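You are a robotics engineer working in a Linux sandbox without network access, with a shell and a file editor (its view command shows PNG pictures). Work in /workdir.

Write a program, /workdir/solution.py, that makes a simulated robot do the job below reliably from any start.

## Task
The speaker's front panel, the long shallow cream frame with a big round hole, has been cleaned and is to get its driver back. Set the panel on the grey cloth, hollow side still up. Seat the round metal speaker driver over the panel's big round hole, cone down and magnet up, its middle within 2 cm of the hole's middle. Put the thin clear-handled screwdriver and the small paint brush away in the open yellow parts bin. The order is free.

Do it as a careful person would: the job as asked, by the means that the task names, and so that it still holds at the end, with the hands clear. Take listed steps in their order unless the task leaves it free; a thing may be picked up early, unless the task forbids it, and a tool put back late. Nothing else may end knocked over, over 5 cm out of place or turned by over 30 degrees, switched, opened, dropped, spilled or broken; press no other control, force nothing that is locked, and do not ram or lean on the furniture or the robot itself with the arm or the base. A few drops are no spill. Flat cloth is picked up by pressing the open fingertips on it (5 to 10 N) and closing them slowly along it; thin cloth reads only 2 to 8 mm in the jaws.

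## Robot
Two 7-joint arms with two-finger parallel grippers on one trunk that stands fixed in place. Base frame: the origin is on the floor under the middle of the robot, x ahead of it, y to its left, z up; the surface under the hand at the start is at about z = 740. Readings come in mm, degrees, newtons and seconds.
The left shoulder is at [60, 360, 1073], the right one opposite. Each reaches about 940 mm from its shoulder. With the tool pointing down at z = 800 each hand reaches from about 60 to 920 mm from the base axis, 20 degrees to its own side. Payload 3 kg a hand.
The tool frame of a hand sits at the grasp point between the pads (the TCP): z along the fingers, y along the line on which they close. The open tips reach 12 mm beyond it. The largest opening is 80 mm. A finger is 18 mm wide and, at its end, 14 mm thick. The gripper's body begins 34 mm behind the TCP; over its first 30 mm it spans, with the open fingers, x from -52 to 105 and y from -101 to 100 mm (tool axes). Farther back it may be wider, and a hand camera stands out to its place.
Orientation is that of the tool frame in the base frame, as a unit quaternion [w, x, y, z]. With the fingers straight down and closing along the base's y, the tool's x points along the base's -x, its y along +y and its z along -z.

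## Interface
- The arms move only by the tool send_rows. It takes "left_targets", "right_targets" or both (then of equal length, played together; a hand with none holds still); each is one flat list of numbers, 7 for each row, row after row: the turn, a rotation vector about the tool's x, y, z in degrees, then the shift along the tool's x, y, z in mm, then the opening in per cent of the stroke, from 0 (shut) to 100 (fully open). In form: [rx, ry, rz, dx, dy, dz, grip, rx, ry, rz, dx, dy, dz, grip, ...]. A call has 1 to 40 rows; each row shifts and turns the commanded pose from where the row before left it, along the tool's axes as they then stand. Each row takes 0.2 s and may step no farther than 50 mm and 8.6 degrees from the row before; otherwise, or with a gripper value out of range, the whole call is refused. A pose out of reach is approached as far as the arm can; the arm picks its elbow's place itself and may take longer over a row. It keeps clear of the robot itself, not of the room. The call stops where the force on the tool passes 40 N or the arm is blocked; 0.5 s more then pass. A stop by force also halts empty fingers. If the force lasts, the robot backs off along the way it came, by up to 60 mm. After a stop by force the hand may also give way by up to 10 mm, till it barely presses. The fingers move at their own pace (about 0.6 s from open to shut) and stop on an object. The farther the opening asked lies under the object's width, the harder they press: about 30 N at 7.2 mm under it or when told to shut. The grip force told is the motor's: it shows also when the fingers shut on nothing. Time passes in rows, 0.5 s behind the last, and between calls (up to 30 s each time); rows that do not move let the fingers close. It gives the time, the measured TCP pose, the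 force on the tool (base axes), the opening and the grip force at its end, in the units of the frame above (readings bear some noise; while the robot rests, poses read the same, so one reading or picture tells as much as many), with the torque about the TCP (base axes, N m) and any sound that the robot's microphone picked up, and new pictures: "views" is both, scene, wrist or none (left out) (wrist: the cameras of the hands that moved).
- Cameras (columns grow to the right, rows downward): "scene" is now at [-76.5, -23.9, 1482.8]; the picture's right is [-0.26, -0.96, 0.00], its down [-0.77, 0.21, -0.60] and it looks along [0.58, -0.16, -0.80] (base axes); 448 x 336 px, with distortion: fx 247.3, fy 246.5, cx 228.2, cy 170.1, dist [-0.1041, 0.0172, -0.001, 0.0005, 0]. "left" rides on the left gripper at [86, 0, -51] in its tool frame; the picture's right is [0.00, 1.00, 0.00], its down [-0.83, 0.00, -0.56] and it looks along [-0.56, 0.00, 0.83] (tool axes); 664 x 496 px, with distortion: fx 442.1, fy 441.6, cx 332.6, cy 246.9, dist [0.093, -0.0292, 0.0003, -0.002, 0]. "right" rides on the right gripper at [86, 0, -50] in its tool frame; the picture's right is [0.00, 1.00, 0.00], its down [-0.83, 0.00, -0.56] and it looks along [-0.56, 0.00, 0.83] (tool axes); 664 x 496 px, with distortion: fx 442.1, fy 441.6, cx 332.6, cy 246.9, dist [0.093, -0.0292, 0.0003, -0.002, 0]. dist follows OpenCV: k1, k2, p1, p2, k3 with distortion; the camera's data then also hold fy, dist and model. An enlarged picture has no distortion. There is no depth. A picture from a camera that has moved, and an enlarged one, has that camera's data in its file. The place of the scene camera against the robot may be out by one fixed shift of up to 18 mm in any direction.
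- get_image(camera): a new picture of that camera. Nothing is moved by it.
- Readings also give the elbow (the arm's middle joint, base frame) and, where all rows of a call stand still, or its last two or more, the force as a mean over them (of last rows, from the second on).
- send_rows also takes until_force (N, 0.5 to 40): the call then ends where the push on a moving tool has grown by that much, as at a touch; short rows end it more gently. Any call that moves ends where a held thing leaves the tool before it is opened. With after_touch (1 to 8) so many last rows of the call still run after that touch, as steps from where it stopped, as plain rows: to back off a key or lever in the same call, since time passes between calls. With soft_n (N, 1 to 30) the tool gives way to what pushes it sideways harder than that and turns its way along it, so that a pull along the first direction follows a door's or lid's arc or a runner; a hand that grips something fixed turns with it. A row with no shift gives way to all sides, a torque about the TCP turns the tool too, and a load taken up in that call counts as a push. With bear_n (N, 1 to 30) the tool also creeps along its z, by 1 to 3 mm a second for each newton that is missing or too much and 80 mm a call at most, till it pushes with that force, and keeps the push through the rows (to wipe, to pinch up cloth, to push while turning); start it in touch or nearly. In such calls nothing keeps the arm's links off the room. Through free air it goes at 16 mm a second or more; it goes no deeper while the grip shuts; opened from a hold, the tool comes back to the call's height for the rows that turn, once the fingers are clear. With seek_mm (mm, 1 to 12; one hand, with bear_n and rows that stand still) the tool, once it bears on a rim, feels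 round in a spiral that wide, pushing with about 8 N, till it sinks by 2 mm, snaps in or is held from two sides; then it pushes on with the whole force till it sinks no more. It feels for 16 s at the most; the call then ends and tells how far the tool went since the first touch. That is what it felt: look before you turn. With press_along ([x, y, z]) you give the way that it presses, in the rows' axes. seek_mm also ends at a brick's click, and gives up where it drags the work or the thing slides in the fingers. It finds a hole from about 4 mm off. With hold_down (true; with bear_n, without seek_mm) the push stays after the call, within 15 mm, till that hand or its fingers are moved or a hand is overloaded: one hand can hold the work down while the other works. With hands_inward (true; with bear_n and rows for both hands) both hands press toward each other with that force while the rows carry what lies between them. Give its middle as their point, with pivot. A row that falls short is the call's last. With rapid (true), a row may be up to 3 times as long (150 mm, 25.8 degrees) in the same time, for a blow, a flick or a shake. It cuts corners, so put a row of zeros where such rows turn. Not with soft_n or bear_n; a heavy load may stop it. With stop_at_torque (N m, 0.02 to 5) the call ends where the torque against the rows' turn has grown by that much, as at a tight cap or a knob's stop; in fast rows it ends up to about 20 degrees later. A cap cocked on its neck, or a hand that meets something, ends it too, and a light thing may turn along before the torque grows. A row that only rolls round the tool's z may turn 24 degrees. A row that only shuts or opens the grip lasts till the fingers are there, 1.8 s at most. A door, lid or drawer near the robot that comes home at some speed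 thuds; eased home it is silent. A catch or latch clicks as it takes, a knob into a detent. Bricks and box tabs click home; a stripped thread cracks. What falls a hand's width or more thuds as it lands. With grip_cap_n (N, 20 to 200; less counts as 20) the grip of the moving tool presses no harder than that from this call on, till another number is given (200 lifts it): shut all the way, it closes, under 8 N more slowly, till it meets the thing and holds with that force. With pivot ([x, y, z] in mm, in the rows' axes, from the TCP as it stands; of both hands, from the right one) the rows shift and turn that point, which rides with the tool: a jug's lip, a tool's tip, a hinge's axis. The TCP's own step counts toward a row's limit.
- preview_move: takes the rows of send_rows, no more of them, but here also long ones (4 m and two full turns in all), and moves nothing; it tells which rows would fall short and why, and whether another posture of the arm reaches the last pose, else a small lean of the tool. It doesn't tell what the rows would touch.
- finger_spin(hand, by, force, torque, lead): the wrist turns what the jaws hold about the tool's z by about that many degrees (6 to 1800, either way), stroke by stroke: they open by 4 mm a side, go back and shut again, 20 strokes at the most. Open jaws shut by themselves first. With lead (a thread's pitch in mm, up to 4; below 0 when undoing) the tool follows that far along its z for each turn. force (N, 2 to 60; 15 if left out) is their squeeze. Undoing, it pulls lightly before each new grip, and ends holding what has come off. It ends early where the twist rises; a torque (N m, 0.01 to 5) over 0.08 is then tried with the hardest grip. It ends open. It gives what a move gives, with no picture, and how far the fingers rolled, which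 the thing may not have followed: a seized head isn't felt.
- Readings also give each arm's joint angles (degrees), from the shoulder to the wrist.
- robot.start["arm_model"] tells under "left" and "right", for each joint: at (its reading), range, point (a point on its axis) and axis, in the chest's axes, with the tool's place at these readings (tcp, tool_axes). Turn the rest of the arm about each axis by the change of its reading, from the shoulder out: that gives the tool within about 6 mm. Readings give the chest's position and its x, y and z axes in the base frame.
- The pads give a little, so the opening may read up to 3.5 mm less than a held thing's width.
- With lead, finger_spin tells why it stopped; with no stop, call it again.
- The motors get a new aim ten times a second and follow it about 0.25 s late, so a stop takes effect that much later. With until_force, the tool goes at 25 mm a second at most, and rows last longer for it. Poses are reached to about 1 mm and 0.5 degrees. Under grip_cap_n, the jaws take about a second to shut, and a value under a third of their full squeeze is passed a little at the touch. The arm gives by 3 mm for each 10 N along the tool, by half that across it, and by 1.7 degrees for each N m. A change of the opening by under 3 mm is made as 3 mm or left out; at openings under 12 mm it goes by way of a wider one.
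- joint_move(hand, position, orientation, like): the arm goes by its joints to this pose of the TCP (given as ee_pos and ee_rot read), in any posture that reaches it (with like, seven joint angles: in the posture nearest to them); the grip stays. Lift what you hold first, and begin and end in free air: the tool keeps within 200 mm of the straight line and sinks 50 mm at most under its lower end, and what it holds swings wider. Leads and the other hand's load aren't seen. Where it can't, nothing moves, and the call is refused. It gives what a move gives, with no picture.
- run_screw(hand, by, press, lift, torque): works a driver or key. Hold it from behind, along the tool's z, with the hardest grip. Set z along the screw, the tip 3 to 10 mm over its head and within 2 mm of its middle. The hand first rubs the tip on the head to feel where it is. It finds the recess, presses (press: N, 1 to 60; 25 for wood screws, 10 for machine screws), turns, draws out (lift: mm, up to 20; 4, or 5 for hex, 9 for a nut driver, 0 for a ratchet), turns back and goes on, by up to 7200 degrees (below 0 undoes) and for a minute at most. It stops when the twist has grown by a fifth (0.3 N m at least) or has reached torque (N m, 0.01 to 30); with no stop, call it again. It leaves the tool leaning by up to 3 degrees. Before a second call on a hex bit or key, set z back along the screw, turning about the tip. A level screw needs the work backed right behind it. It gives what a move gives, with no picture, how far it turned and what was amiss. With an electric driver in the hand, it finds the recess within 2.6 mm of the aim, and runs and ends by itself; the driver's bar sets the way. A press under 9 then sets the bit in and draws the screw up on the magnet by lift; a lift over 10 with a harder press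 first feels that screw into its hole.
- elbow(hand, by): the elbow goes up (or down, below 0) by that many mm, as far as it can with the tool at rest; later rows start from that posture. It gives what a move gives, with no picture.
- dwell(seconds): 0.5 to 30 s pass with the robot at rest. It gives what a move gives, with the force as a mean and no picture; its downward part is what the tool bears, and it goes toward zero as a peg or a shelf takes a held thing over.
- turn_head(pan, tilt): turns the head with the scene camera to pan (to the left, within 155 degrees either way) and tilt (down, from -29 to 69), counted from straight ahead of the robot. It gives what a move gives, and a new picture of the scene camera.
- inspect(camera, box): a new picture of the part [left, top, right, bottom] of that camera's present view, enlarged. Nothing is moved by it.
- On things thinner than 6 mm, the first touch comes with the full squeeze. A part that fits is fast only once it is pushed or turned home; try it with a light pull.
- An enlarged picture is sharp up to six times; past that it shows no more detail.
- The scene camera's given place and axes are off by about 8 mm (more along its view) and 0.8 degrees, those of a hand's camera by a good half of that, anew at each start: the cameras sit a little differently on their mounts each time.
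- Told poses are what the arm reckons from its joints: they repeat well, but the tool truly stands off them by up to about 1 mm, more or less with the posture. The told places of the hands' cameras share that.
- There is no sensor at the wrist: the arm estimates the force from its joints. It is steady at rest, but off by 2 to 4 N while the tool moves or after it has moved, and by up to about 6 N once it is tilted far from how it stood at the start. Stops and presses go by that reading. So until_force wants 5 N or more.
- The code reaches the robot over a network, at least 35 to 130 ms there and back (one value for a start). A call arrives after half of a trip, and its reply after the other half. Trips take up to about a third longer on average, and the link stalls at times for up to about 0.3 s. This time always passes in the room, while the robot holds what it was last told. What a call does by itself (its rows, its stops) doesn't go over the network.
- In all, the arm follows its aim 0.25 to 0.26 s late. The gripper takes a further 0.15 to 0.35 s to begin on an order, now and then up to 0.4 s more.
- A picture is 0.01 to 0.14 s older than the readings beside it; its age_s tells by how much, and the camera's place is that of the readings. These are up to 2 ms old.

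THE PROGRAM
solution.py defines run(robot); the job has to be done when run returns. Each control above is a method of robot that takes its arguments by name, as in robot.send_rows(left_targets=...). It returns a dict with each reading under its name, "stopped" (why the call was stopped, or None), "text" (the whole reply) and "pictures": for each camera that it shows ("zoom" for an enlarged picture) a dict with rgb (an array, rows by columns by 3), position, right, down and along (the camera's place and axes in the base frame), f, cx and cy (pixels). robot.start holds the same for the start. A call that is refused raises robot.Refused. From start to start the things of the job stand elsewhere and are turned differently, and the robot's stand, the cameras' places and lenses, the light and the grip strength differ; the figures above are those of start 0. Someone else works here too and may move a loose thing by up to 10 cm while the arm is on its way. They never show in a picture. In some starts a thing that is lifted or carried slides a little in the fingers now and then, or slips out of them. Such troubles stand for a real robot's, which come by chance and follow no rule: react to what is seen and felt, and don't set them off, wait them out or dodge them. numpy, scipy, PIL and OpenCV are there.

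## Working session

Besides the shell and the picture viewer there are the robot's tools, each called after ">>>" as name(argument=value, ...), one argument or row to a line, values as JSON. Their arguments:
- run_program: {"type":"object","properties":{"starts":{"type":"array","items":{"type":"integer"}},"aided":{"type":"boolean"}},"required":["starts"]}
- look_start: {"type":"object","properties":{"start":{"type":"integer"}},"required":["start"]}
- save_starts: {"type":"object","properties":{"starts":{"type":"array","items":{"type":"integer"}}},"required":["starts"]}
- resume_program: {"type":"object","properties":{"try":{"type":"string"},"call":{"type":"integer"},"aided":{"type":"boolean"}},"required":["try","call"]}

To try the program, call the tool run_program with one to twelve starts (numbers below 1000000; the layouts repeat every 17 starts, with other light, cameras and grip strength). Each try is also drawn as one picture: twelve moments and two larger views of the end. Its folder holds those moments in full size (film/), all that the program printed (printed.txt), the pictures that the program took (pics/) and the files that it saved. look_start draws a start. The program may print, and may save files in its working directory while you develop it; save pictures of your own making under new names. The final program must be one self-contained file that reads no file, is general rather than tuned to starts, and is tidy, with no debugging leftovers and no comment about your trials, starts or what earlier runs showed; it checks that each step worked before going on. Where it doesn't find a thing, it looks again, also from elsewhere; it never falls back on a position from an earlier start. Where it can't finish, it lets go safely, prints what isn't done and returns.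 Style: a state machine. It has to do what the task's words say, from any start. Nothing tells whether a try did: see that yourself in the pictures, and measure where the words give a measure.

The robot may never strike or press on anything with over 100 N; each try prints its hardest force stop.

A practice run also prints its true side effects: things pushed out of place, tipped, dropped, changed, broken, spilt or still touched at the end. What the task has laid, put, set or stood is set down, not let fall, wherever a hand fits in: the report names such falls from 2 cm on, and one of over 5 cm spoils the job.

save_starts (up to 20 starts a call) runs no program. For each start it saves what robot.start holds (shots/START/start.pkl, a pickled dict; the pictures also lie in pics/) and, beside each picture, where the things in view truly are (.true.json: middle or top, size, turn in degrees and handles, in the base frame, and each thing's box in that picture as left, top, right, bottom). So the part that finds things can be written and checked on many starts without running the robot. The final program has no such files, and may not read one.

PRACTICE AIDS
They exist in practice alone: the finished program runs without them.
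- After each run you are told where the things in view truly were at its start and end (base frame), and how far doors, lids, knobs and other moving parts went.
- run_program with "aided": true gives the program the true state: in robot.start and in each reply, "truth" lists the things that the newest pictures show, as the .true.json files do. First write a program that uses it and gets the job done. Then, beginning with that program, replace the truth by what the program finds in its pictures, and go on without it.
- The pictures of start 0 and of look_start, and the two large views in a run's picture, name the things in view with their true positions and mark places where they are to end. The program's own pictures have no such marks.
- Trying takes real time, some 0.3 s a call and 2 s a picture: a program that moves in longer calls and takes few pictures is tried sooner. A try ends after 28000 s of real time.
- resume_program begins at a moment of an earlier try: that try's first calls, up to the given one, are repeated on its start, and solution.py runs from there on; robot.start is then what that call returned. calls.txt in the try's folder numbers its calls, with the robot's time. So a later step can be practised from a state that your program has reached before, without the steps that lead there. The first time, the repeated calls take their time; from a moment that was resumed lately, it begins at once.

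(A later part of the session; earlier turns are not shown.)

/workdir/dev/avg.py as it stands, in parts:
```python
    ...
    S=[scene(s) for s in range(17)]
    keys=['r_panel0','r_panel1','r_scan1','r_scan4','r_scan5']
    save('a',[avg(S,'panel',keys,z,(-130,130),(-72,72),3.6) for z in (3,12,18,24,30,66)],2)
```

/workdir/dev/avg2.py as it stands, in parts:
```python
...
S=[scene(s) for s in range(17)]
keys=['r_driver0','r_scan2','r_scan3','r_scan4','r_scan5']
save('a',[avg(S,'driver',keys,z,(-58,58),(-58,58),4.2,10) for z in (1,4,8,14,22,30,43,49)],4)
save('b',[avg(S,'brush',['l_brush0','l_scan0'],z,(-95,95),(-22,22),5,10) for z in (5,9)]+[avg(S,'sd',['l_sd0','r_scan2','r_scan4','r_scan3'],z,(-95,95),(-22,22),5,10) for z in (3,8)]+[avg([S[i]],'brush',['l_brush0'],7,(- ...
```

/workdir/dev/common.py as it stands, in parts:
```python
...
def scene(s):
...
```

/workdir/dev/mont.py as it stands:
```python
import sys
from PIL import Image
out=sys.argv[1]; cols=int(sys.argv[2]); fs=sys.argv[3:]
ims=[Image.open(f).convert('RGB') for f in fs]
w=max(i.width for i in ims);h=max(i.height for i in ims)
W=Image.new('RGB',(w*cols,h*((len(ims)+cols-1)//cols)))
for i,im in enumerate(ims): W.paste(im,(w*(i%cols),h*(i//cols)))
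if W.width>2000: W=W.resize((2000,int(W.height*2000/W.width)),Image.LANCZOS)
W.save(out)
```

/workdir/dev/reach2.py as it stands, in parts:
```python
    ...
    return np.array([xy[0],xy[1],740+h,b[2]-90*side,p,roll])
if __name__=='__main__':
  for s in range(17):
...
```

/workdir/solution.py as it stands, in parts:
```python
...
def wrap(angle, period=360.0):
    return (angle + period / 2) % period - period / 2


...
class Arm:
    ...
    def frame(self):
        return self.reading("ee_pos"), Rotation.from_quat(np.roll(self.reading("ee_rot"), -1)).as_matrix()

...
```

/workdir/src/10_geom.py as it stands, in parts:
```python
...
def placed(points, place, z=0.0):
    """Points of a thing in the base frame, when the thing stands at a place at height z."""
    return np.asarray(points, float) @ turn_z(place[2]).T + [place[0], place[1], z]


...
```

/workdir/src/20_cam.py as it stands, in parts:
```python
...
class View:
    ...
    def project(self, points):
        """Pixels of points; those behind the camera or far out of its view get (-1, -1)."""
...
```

View /workdir/runs/010_start11/film.png

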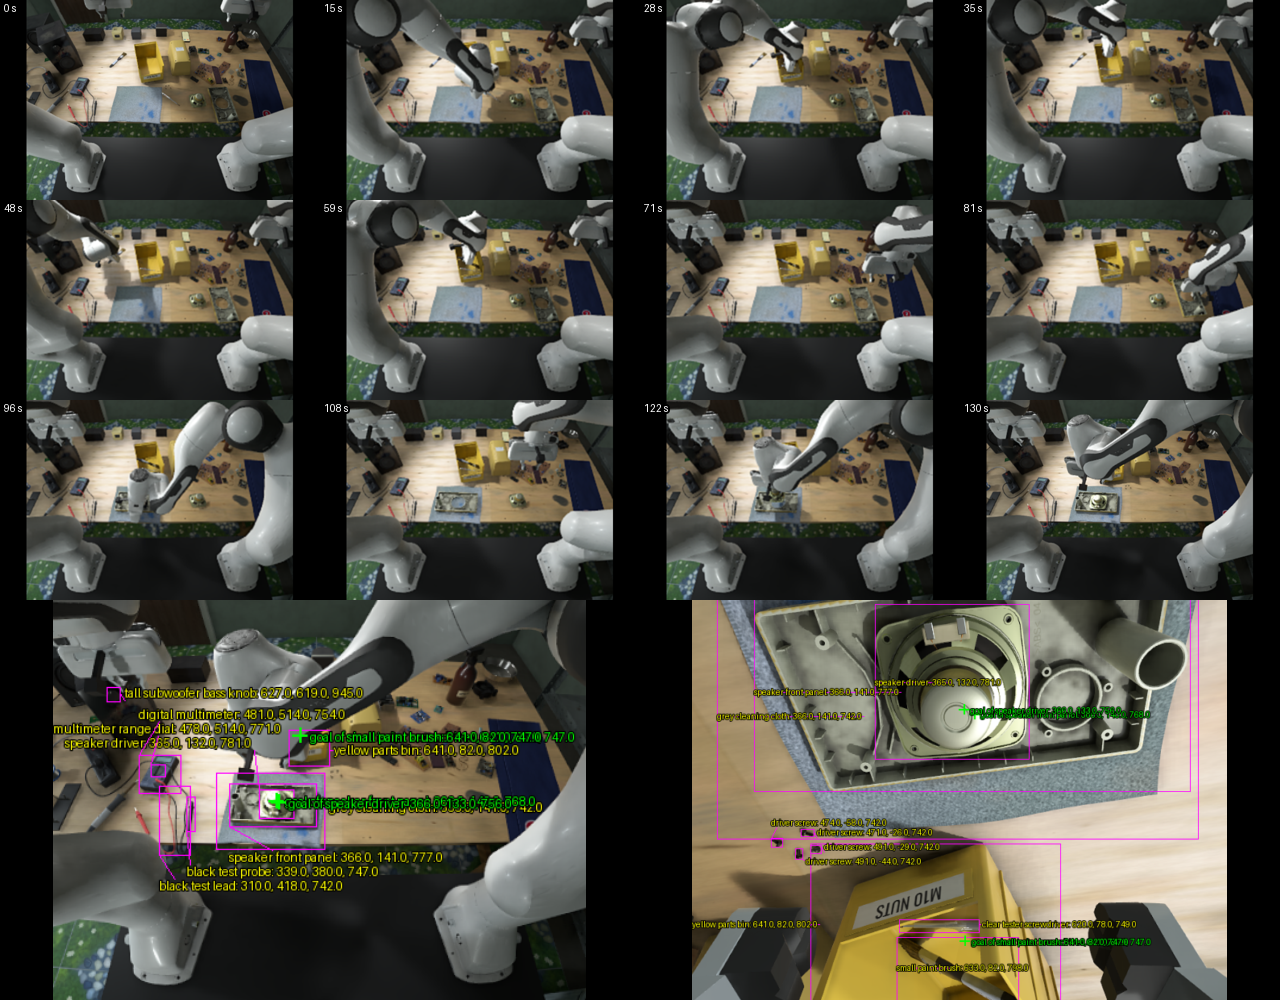

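```bash
cd /workdir; grep -h '^driver[01]' runs/010_start3/log.txt; grep -h '^panel[01]\|^brush[01]\|^sd[01]' runs/010_start3/log.txt | cut -c1-60; python dev/mont.py pics/a.png 4 runs/010_start2/sd{3,5,6,7}.png runs/010_start2/brush{1,3,4}.png runs/010_start3/brush{6,7,9}.png runs/010_start11/panel{5,6}.png
```

```text
driver0 t 115.1 [440.0, -191.0, 764.0] 141.0 0 [740.0, 789.0] in hand [-96.   0. 219.] w 39.5 tcp [ 444. -192. 1003.    0.   25.    0.]
driver1 t 116.7 [440.0, -191.0, 764.0] 141.0 0 [740.0, 789.0] in hand [  1.  -1. 116.] w 69.5 tcp [ 441. -190.  880.    0.   -0.    0.]
sd0 t 3.9 [492.0, -53.0, 745.0] 140.0 93 [736.0, 753.0] in h
sd1 t 9.0 [492.0, -53.0, 745.0] 140.0 93 [736.0, 753.0] in h
brush0 t 42.0 [713.0, 365.0, 745.0] 116.0 0 [740.0, 750.0] i
brush1 t 45.5 [713.0, 365.0, 745.0] 116.0 0 [740.0, 750.0] i
panel0 t 78.1 [475.0, -340.0, 773.0] -90.0 0 [740.0, 806.0] 
panel1 t 79.6 [475.0, -340.0, 773.0] -90.0 0 [740.0, 806.0] 
```

View /workdir/pics/a.png

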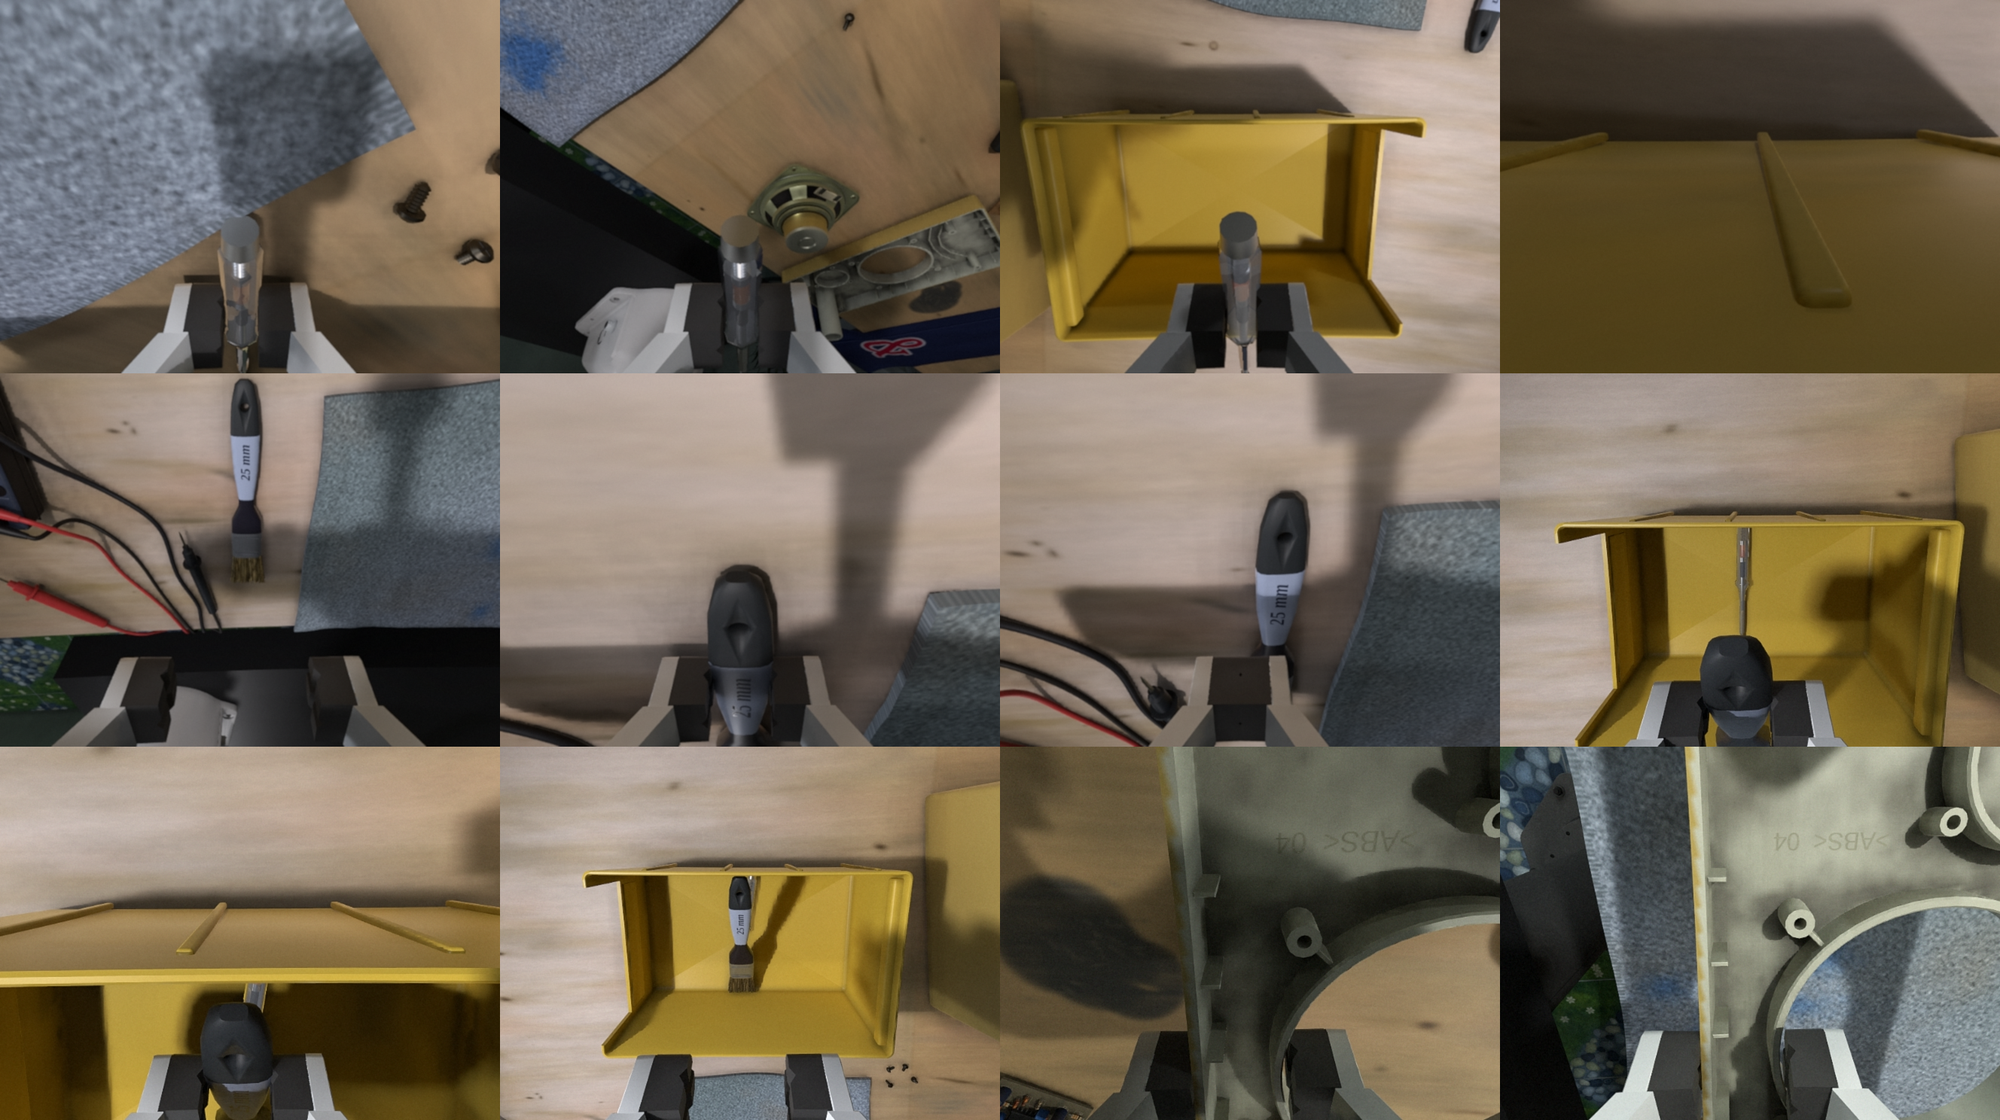

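```bash
cd /workdir/dev; cat > col.py <<'E'
from common import *
def boxmask(v,c,size,yaw,z0,z1,shrink=0):
    P=np.array([[sx*(size[0]/2-shrink),sy*(size[1]/2-shrink),z] for sx in(-1,1) for sy in(-1,1) for z in(z0,z1-shrink)])
    W=placed(P,[c[0],c[1],yaw],740)
    g=np.linspace(0,1,7)[:,None,None,None]; W=(W[:,None]*g+W[None]*(1-g)).reshape(-1,3)
    px=v.project(W); px=px[(px!=-1).all(1)]
    m=np.zeros(v.usable.shape,np.uint8)
    if len(px)>3: cv2.fillConvexPoly(m,cv2.convexHull(px.astype(np.int32)),1)
    return m>0
for s in (0,1,2,4,6,8,10,13,15):
    V,P,T=scene(s); c=P['cloth']
    for h in 'lr':
        acc={}
        for k,v in V.items():
            if k[0]!=h or 'scan' not in k: continue
            im=np.log(cv2.GaussianBlur(v.rgb,(0,0),1.5).astype(np.float32)+4)
            F=np.stack([im[...,1],im[...,0]-im[...,1],im[...,2]-im[...,1]],-1)
            M={'sub':boxmask(v,c[:2]+[361,541],(160,223),-58,0,250,8),'cab':boxmask(v,c[:2]+[328,-259],(122,232),-84,10,115,14),'bin':boxmask(v,P['bin'],(235,150),P['bin'][2],0,65,6),'cloth':boxmask(v,c,(230,270),-2,3,4)}
            big=boxmask(v,P['bin'],(235,150),P['bin'][2],0,125,-8)|boxmask(v,c[:2]+[328,-259],(122,232),-84,0,115,-8)|boxmask(v,c,(260,300),-2,3,4)|boxmask(v,c[:2]+[361,541],(160,223),-58,0,250,-8)
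            M['cab']&=~boxmask(v,P['bin'],(235,150),P['bin'][2],0,125,-8); M['cloth']&=~boxmask(v,P['bin'],(235,150),P['bin'][2],0,125,-8)
            M['wood']=(boxmask(v,c[:2]+[340,80],(420,440),0,0,1)|boxmask(v,c[:2]+[30,-210],(270,100),0,0,1))&~big
            for n,m in M.items(): acc.setdefault(n,[]).append(F[m&(v.usable>0)])
        out=f'{s}{h}'
        for n,a in acc.items():
            a=np.vstack(a)
            if len(a)>300: q=np.percentile(a,[4,50,96],axis=0); out+=f' {n} G{np.exp(q[:,0]).round().astype(int)} r{(q[:,1]*100).round().astype(int)} b{(q[:,2]*100).round().astype(int)}'
        if h=='l' or s in(0,6,10): print(' '.join(out.split()).replace('[ ','['))
E
python col.py
```

```text
0l sub G[15 25 38] r[0 14 24] b[-34 -17 -4] cab G[53 112 140] r[14 16 19] b[-72 -63 -59] bin G[46 119 158] r[14 19 37] b[-230 -101 -40] cloth G[107 121 132] r[-15 -9 -6] b[2 6 17] wood G[55 156 192] r[6 9 19] b[-41 -12 -7]
0r cab G[42 92 174] r[6 17 24] b[-72 -54 -15] bin G[56 80 91] r[21 24 30] b[-141 -111 -83] cloth G[123 140 161] r[-18 -8 -6] b[7 12 23] wood G[90 141 187] r[7 14 17] b[-29 -22 -3]
1l sub G[14 25 35] r[4 13 26] b[-34 -11 0] cab G[45 104 142] r[11 16 19] b[-71 -58 -39] bin G[57 122 146] r[15 20 36] b[-195 -97 -46] cloth G[94 110 121] r[-12 -8 -5] b[6 10 18] wood G[62 153 179] r[7 10 19] b[-30 -7 -3]
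2l sub G[11 27 44] r[-4 12 22] b[-27 -8 12] cab G[51 56 76] r[12 17 19] b[-64 -59 -33] bin G[50 113 162] r[16 21 39] b[-253 -103 -45] cloth G[61 106 131] r[-11 -8 -4] b[3 7 15] wood G[60 156 203] r[9 11 18] b[-28 -9 -5]
4l sub G[9 24 49] r[0 14 25] b[-27 -11 14] cab G[97 147 155] r[16 16 18] b[-60 -58 -57] bin G[88 117 189] r[16 22 30] b[-134 -91 -38] cloth G[90 140 153] r[-10 -7 -3] b[4 7 15] wood G[115 196 219] r[9 11 18] b[-29 -8 -5]
6l sub G[14 26 43] r[-4 8 21] b[-25 0 15] cab G[57 80 135] r[10 16 19] b[-58 -52 -37] bin G[55 146 181] r[13 17 35] b[-208 -86 -38] cloth G[67 126 142] r[-13 -10 -6] b[10 14 22] wood G[62 159 203] r[6 9 17] b[-24 -4 2]
6r cab G[44 133 206] r[-4 11 22] b[-67 -50 7] bin G[46 72 125] r[11 27 34] b[-224 -107 -46] cloth G[132 153 166] r[-18 -10 -7] b[8 13 23] wood G[72 153 184] r[8 11 15] b[-26 -17 -8]
8l sub G[15 29 53] r[-6 10 21] b[-29 -10 14] cab G[66 130 146] r[15 16 19] b[-68 -61 -59] bin G[59 170 204] r[13 18 36] b[-250 -101 -47] cloth G[118 148 167] r[-14 -10 -6] b[2 6 15] wood G[64 206 246] r[4 8 18] b[-36 -11 -7]
10l sub G[22 39 65] r[-2 8 16] b[-24 -7 5] cab G[104 187 200] r[11 11 14] b[-56 -54 -50] bin G[70 137 218] r[12 17 32] b[-201 -88 -48] cloth G[101 169 185] r[-14 -10 -7] b[5 9 15] wood G[114 233 259] r[0 6 15] b[-29 -7 0]
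10r cab G[56 146 232] r[5 12 22] b[-69 -57 -24] bin G[63 141 225] r[11 17 35] b[-255 -74 -38] cloth G[173 192 206] r[-15 -9 -6] b[3 8 16] wood G[151 196 258] r[0 12 15] b[-30 -22 -5]
13l sub G[9 23 49] r[-8 9 18] b[-24 -7 17] cab G[118 130 137] r[13 15 16] b[-56 -55 -53] bin G[54 150 186] r[5 17 34] b[-237 -91 -14] cloth G[71 127 137] r[-15 -12 -8] b[7 11 18] wood G[68 170 199] r[5 7 14] b[-26 -6 -2]
15l sub G[11 22 33] r[6 15 27] b[-32 -13 0] cab G[101 125 147] r[13 17 19] b[-60 -59 -42] bin G[54 113 163] r[18 21 37] b[-209 -87 -45] cloth G[97 122 133] r[-11 -7 -4] b[5 9 17] wood G[62 147 176] r[8 11 20] b[-32 -10 -4]
```

```bash
cd /workdir; cat > src/20_cam.py <<'E'

# ---------------------------------------------------------------- pictures

def told_axes(picture):
    return Rotation.from_matrix(np.array([picture["right"], picture["down"], picture["along"]], float).T).as_matrix()


class View:
    """A picture of a hand's camera, with the hand's frame and opening at that moment."""

    def __init__(self, picture, frame, opening, mount):
        self.rgb = np.ascontiguousarray(picture["rgb"])
        self.frame = frame
        self.focal = np.array([picture["f"], picture.get("fy", picture["f"])], float)
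        self.centre = np.array([picture["cx"], picture["cy"]], float) - 0.5
        self.dist = np.array(picture.get("dist", np.zeros(5)), float)
        rows, columns = np.indices(self.rgb.shape[:2])
        across, down = (columns - self.centre[0]) / self.focal[0], (rows - self.centre[1]) / self.focal[1]
        self.usable = ((down < 0.28) | (np.abs(across) < (opening - 16) / 220)).astype(np.uint8)
        self.mount_at(mount)

    def mount_at(self, mount):
        self.position, self.axes = self.frame[0] + self.frame[1] @ mount[0], self.frame[1] @ mount[1]

    def project(self, points):
        """Pixels of points; those behind the camera or far out of its view get (-9, -9)."""
        local = (np.asarray(points, np.float32) - np.float32(self.position)) @ np.float32(self.axes)
        depth = np.maximum(local[..., 2], 1.0)
        x, y = local[..., 0] / depth, local[..., 1] / depth
        r2 = np.minimum(x * x + y * y, 2.0)
        k1, k2, p1, p2, k3 = self.dist.tolist()
        gain = 1 + r2 * (k1 + r2 * (k2 + r2 * k3))
        bent = np.stack([x * gain + 2 * p1 * x * y + p2 * (r2 + 2 * x * x),
                         y * gain + 2 * p2 * x * y + p1 * (r2 + 2 * y * y)], -1)
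        return np.where((r2 < 2.0)[..., None], bent * np.float32(self.focal) + np.float32(self.centre), np.float32(-9))

    def rays(self, pixels):
        """Directions of pixels in the camera's own axes."""
        matrix = np.array([[self.focal[0], 0, self.centre[0]], [0, self.focal[1], self.centre[1]], [0, 0, 1]])
        flat = cv2.undistortPoints(np.asarray(pixels, float).reshape(-1, 1, 2), matrix, self.dist)[:, 0]
        rays = np.c_[flat, np.ones(len(flat))]
        return rays / np.linalg.norm(rays, axis=1)[:, None]

    def tones(self, blur):
        """Log brightness, redness and blueness of each pixel."""
        red, green, blue = cv2.split(np.log(cv2.GaussianBlur(np.float32(self.rgb), (0, 0), blur) + 8))
        return cv2.merge([green, red - green, blue - green])

    def lookup(self, mask, points):
        """A picture-sized mask's values at a grid of points; 0 where they aren't in view."""
        return cv2.remap(np.uint8(mask) * self.usable, self.project(points), None, cv2.INTER_NEAREST)


class Patch:
    """A level grid over a part of the bench."""

    def __init__(self, low, high, cell):
        self.low, self.cell = np.array(low, float), cell
        self.xy = np.stack(np.meshgrid(*(np.arange(a, b, cell, dtype=np.float32) for a, b in zip(low, high)),
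                                       indexing="ij"), -1)
        self.size = self.xy.shape[:2]

    def at(self, z):
        return np.dstack([self.xy, np.full(self.size, z, np.float32)])

    def read(self, layer, points, order=1):
        cells = (points[..., :2] - self.low) / self.cell
        return ndimage.map_coordinates(layer, np.moveaxis(cells, -1, 0), order=order, mode="nearest")

E
cat > src/22_shape.py <<'E'

# ---------------------------------------------------------------- finding shapes

# An edge's kind: the field that shows it, and the sign of the change toward the edge's left.
KINDS = {"any": ("any", 1), "light": (0, 1), "dark": (0, -1), "red": (1, 1), "green": (1, -1),
         "blue": (2, 1), "yellow": (2, -1)}
TONE_WEIGHTS = np.float32([1, 3, 2])


def line(kind, z, *corners):
    return kind, z, np.array([complex(*corner) for corner in corners])


def arc(kind, z, radius, x=0.0, y=0.0, first=0, last=360):
    return kind, z, complex(x, y) + radius * np.exp(1j * np.radians(np.linspace(first, last, 37)))


def box(kind, z, half_x, half_y):
    return line(kind, z, (half_x, half_y), (-half_x, half_y), (-half_x, -half_y), (half_x, -half_y), (half_x, half_y))


def flanks(kind, z, *profile):
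    """Both sides of a long part, from its half widths along x."""
    return [line(kind, z, *[(x, -half) for x, half in profile]), line(kind, z, *profile[::-1])]


def edge_fields(views, patch, z):
    """Edge strength and direction on a level plane, as complex fields averaged over the views."""
    sums, count = np.zeros((4, *patch.size), np.complex64), np.zeros(patch.size, np.float32)
    for view in views:
        pixels = view.project(patch.at(z))
        seen = cv2.erode(cv2.remap(view.usable, pixels, None, cv2.INTER_NEAREST), np.ones((5, 5)))
        if not seen.any():
            continue
        left, top, wide, tall = cv2.boundingRect(seen)
        part = np.s_[top:top + tall, left:left + wide]
        scale = view.focal[0] * patch.cell * -view.axes[2, 2] / (view.position[2] - z)
        flat = cv2.remap(view.tones(max(0.5 * scale, 0.5)), pixels[part], None, cv2.INTER_LINEAR,
                         borderMode=cv2.BORDER_REPLICATE)
        flat = cv2.GaussianBlur(flat, (0, 0), 0.6) * TONE_WEIGHTS
        slopes = np.moveaxis(cv2.Sobel(flat, -1, 0, 1) + 1j * cv2.Sobel(flat, -1, 1, 0), -1, 0) / 8
        energy = np.array([cv2.GaussianBlur(np.abs(slope) ** 2, (0, 0), 1.2) for slope in slopes])
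        sums[:3][:, *part] += slopes / np.sqrt(energy + 0.03 ** 2) * seen[part]
        sums[3][part] += (slopes ** 2).sum(0) / (energy.sum(0) + 0.04 ** 2) * seen[part]
        count += seen
    return dict(zip((0, 1, 2, "any"), sums / np.maximum(count, 1)))


class Shape:
    """Level edges of a thing, by which it is found in pictures."""

    def __init__(self, edges, cell, spacing, period=360):
        self.cell, self.period = cell, period
        self.layers = {}
        for kind, z, corners in edges:
            lengths = np.r_[0, np.cumsum(np.abs(np.diff(corners)))]
            ends = np.interp(np.linspace(0, lengths[-1], max(1, round(lengths[-1] / spacing)) + 1), lengths, corners)
            field, sign = KINDS[kind]
            normals = 1j * np.diff(ends) / np.abs(np.diff(ends))
            self.layers.setdefault((z, field), []).extend(zip((ends[1:] + ends[:-1]) / 2, sign * normals))
        self.layers = {key: np.array(samples).T for key, samples in self.layers.items()}
        self.count = sum(samples.shape[1] for samples in self.layers.values())
        self.radius = max(np.abs(spots).max() for spots, _ in self.layers.values())

    def turned(self, headings):
        """For each layer, the spots and what their field should read, at these headings."""
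        turn = np.exp(1j * np.radians(headings))[..., None]
        return [(key, spots * turn, (normals * turn) ** (2 if key[1] == "any" else 1))
                for key, (spots, normals) in self.layers.items()]

    def fields(self, views, patch, base):
        return {z: edge_fields(views, patch, base + z) for z in {z for z, _ in self.layers}}

    def candidates(self, views, low, high, base):
        """The best few places between two corners, from a coarse search over all headings."""
        rim = int(self.radius / self.cell) + 2
        patch = Patch(np.subtract(low, rim * self.cell), np.add(high, rim * self.cell), self.cell)
        fields = self.fields(views, patch, base)
        rows, columns = np.subtract(patch.size, 2 * rim)
        best, best_heading = np.full((rows, columns), -np.inf, np.float32), np.zeros((rows, columns))
        for heading in np.arange(0, self.period, np.degrees(2 * self.cell / self.radius)):
            score = np.zeros((rows, columns), np.complex64)
            for (z, field), spots, reads in self.turned(heading):
                for spot, read in zip(spots / self.cell, np.complex64(reads.conj())):
                    row, column = rim + round(spot.real), rim + round(spot.imag)
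                    score += read * fields[z][field][row:row + rows, column:column + columns]
            best_heading[score.real > best] = heading
            best = np.maximum(best, score.real)
        peaks = np.argwhere(best == ndimage.maximum_filter(best, 7))
        peaks = peaks[np.argsort(-best[*peaks.T])[:3]]
        return [np.r_[patch.xy[*peak + rim], best_heading[*peak]] for peak in peaks]

    def refine(self, views, place, base):
        """The best place close to a given one, and its score."""
        reach = self.radius + 6 * self.cell
        patch = Patch(place[:2] - reach, place[:2] + reach, self.cell / 2)
        fields = self.fields(views, patch, base)
        steps = np.array(list(itertools.product(range(-3, 4), repeat=3))) * [1, 1, np.degrees(1.3 / self.radius)]
        for size in (self.cell / 2, self.cell / 6):
            tries, scores = place + steps * size, 0
            for (z, field), spots, reads in self.turned(tries[:, 2]):
                points = np.stack([spots.real, spots.imag], -1) + tries[:, None, :2]
                scores = scores + (patch.read(fields[z][field], points) * reads.conj()).real.sum(1) / self.count
            place = tries[np.argmax(scores)]
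        return scores.max(), place

    def find(self, views, low, high, base):
        """The score and place of the best match between two corners."""
        return max((self.refine(views, place, base) for place in self.candidates(views, low, high, base)),
                   key=lambda match: match[0])


def brush_shape():
    body = (-53, 12), (-15, 12), (-2, 5.7), (6, 5.8), (25, 8.5), (54, 9.7), (70, 9), (81, 6)
    return Shape([*flanks("any", 6, *body), *flanks("yellow", 6, (-84, 15), (-55, 12.2)),
                  *flanks("dark", 6, (-24, 12), *body[1:4]), *flanks("dark", 6, *body[5:], (85, 0)),
                  line("yellow", 6, (-85, 14), (-85, -14)), line("blue", 6, (-53, 11), (-53, -11)),
                  line("dark", 6, (-26, 11), (-26, -11)), line("dark", 6, (54, 9), (54, -9))], 2.0, 7)


def screwdriver_shape():
    body = (-56, 1.8), (-8, 3), (4, 6), (10, 5.3), (60, 5.3)
    return Shape([*flanks("blue", 5, *body), *flanks("any", 5, *body), *flanks("dark", 2, (-68, 1.8), (-57, 1.8)),
                  *flanks("red", 5, (31, 2.8), (43, 2.8)), line("red", 5, (31, 3), (31, -3)),
                  line("red", 5, (43, -3), (43, 3)), line("dark", 2, (-68, 2), (-68, -2)),
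                  line("dark", 2, (-57, -2), (-57, 2))], 1.6, 7)


def panel_shape():
    return Shape([box("any", 18, 116.3, 61.3), box("dark", 18, 113.3, 58.3),
                  arc("light", 12, 43, 8), arc("dark", 12, 39.7, 8),
                  arc("light", 12, 22.6, -66, 18), arc("dark", 12, 19.4, -66, 18),
                  arc("dark", 66, 10, -95.5, -13.7)], 2.4, 14)


def driver_shape():
    side = np.array([44 - 37j, 46.3, 44 + 37j, 42 + 42j])
    flange = "any", 4, np.r_[np.outer(1j ** np.arange(4), side).ravel(), side[0]]
    screw_holes = [arc("dark", 4, 2.2, x, y) for x in (-36.8, 36.8) for y in (-36.8, 36.8)]
    return Shape([flange, ("green", *flange[1:]), *screw_holes, arc("any", 14, 38), arc("any", 22, 30.5),
                  arc("any", 47, 19.7), arc("blue", 47, 19.7), arc("any", 47, 7.5)], 2.0, 9, period=90)


def bin_shape():
    outer = (117, 74.7), (-117, 74.7), (-117, -74.7), (117, -74.7)
    inner = (114, 71.5), (-113.7, 71.5), (-113.7, -71.5), (114, -71.5)
    return Shape([line("any", 125, *outer), line("yellow", 125, *outer), line("dark", 125, *inner),
                  line("any", 65, (116.5, -62), (116.5, 62)), line("yellow", 65, (116.5, -62), (116.5, 62)),
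                  line("dark", 65, (113.3, -62), (113.3, 62)), box("any", 3, 113, 70.5)], 3.0, 22)


def cloth_shape():
    return Shape([box("green", 3, 120, 140), box("blue", 3, 120, 140)], 8.0, 20, period=180)

E
cat > dev/common.py <<'E'
import sys,glob,pickle,os,time
sys.path.insert(0,'/workdir')
import numpy as np, cv2
ns={}
exec(compile(''.join(open(f).read() for f in sorted(glob.glob('/workdir/src/*.py'))),'/workdir/solution.py','exec'),ns)
globals().update(ns)
def load(f): return pickle.load(open(f,'rb'))
def told_mount(d):
    p,R=d['frame']; return R.T@(d['pic']['position']-p), R.T@told_axes(d['pic'])
def mview(d,mount): return View(d['pic'],d['frame'],d['width'],mount)
MOUNTS=load('/workdir/dev/mounts.pkl')
NAMES={'panel':'speaker front panel','driver':'speaker driver','sd':'clear tester screwdriver','bin':'yellow parts bin','brush':'small paint brush','cloth':'grey cleaning cloth','seat':'front panel driver seat','cab':'yellow speaker cabinet'}
def places(T):
    P={}
    for k,n in NAMES.items():
        t=T.get(n)
        if t is None: continue
        c=t.get('centre') or t.get('top'); y=t.get('yaw') or (-2.3 if k=='cloth' else 0)
        y={'panel':y+90,'sd':y-90,'bin':y-90,'cab':y+90,'seat':y+90}.get(k,y)
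        P[k]=np.array([c[0],c[1],wrap(y)],float)
    return P
def scene(s):
    V={};T={}
    for f in sorted(glob.glob(f'/workdir/data/{s}/[lr]_*.pkl')):
        d=load(f);k=os.path.basename(f)[:-4]
        V[k]=mview(d,MOUNTS[s,k[0]])
        for t in d['truth']: T[t['name']]=t
    return V,places(T),T
E
cat > dev/t_find.py <<'E'
from common import *
SH={'brush':brush_shape(),'sd':screwdriver_shape(),'panel':panel_shape(),'driver':driver_shape(),'bin':bin_shape(),'cloth':cloth_shape()}
CL={'brush':'l_brush0','sd':'l_sd0','panel':'r_panel0','driver':'r_driver0','bin':'l_bin0','cloth':'l_scan2'}
if __name__=='__main__':
  names=sys.argv[1].split(',')
  for k in names:
    sh=SH[k]; print(k,sh.count); rows=[]
    for s in map(int,sys.argv[2:] or range(17)):
        V,P,T=scene(s); S=[v for n,v in V.items() if 'scan' in n]; t=time.time()
        C=[sh.refine(S,p,740) for p in sh.candidates(S,(250,-560),(950,520),740)]
        err=lambda p:np.r_[p[:2]-P[k][:2],wrap(p[2]-P[k][2],sh.period)]
        good=[c for c in C if np.abs(err(c[1])).max()<12]; bad=[c for c in C if np.abs(err(c[1])).max()>=12]
        t=time.time()-t
        sc,p=sh.find([V[CL[k]]],P[k][:2]-110,P[k][:2]+110,740)
        rows.append([good[0][0] if good else 0,max([c[0] for c in bad]+[0]),*(err(good[0][1]) if good else (99,99,99)),sc,*err(p),t])
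    R=np.array(rows); np.set_printoptions(linewidth=200,suppress=True)
    print(' true ',(R[:,0]*100).round().astype(int)); print(' false',(R[:,1]*100).round().astype(int)); print(' close',(R[:,5]*100).round().astype(int))
    print(' survey max err',np.abs(R[:,2:5]).max(0).round(1),'close max err',np.abs(R[:,6:9]).max(0).round(1),'rms',np.sqrt((R[:,6:9]**2).mean(0)).round(1),'time',R[:,9].mean().round(1),flush=True)
E
cd dev; (timeout 560 python t_find.py brush,panel,cloth > /tmp/a.txt 2>&1 &) ; timeout 560 python t_find.py sd,driver,bin; sleep 5; cat /tmp/a.txt
```

```text
sd 80
 true  [89 85 82 87 84 86 83 87 85 90 87 85 86 83 83 72 85]
 false [61 68 68 61 64 59 68 60 56 56 60 66 62 63 59 66 61]
 close [103 107 104 103 109 107 103 105 108 109 105 105 107 103 104 107 106]
 survey max err [1.1 0.9 0.6] close max err [1.5 1.5 0.4] rms [0.7 0.8 0.2] time 2.7
driver 164
 true  [79 75 76 76 77 77 75 78 78 74 77 75 75 78 75 68 73]
 false [28 29 29 29 31 28 30 32 29 30 29 30 26 29 28 28 29]
 close [108 107 110 109 103 108 103 108 107 103 103 105 104 101 106 101 107]
 survey max err [1.  1.3 1. ] close max err [1.  1.7 1.1] rms [0.5 0.6 0.6] time 1.5
bin 134
 true  [53 65 64 77 65 57 80 71 65 61 70 64 80 72 72 85  0]
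 false [31 48 45 50 49 48 54 49 41 38 48 58 47 51 46 62 63]
 close [67 92 79 81 63 87 89 82 82 74 74 81 84 85 80 98 80]
 survey max err [99. 99. 99.] close max err [3.  2.5 0.8] rms [1.5 1.3 0.5] time 1.7
brush 77
 true  [ 82 103 102  86  88  80  83  79  75 103  85  75  69  91  84  73  81]
 false [51 50 46 46 49 53 48 46 49 52 55 57 52 51 43 50 49]
 close [ 89 120 117 118  97  99 109 117 117 118 119 114 110 111 108 122 102]
 survey max err [2.  2.3 1.5] close max err [1.7 2.  0.7] rms [0.7 1.  0.4] time 1.5
panel 160
 true  [85 88 86 87 87 82 80 81 86 87 86 82 85 84 88 81 84]
 false [50 54 51 51 50 46 57 48 49 51 51 52 50 47 53 49 57]
 close [97 95 97 96 97 97 93 95 95 93 94 95 98 96 95 95 93]
 survey max err [1.4 1.2 0.5] close max err [2.  0.8 0.8] rms [0.7 0.5 0.3] time 3.0
cloth 104
 true  [83 87 91 83 78 82 89 84 81 79 85 91 76 84 82 87 80]
 false [47 44 53 54 43 39 28 49 29 48 47 46 33 43 48 45 45]
 close [ 77  92 100  75  72  98  98  78  78  78  94  98  92  95  78  96  80]
 survey max err [1.3 2.3 1. ] close max err [3.3 2.  1. ] rms [1.1 1.5 0.7] time 0.3
```

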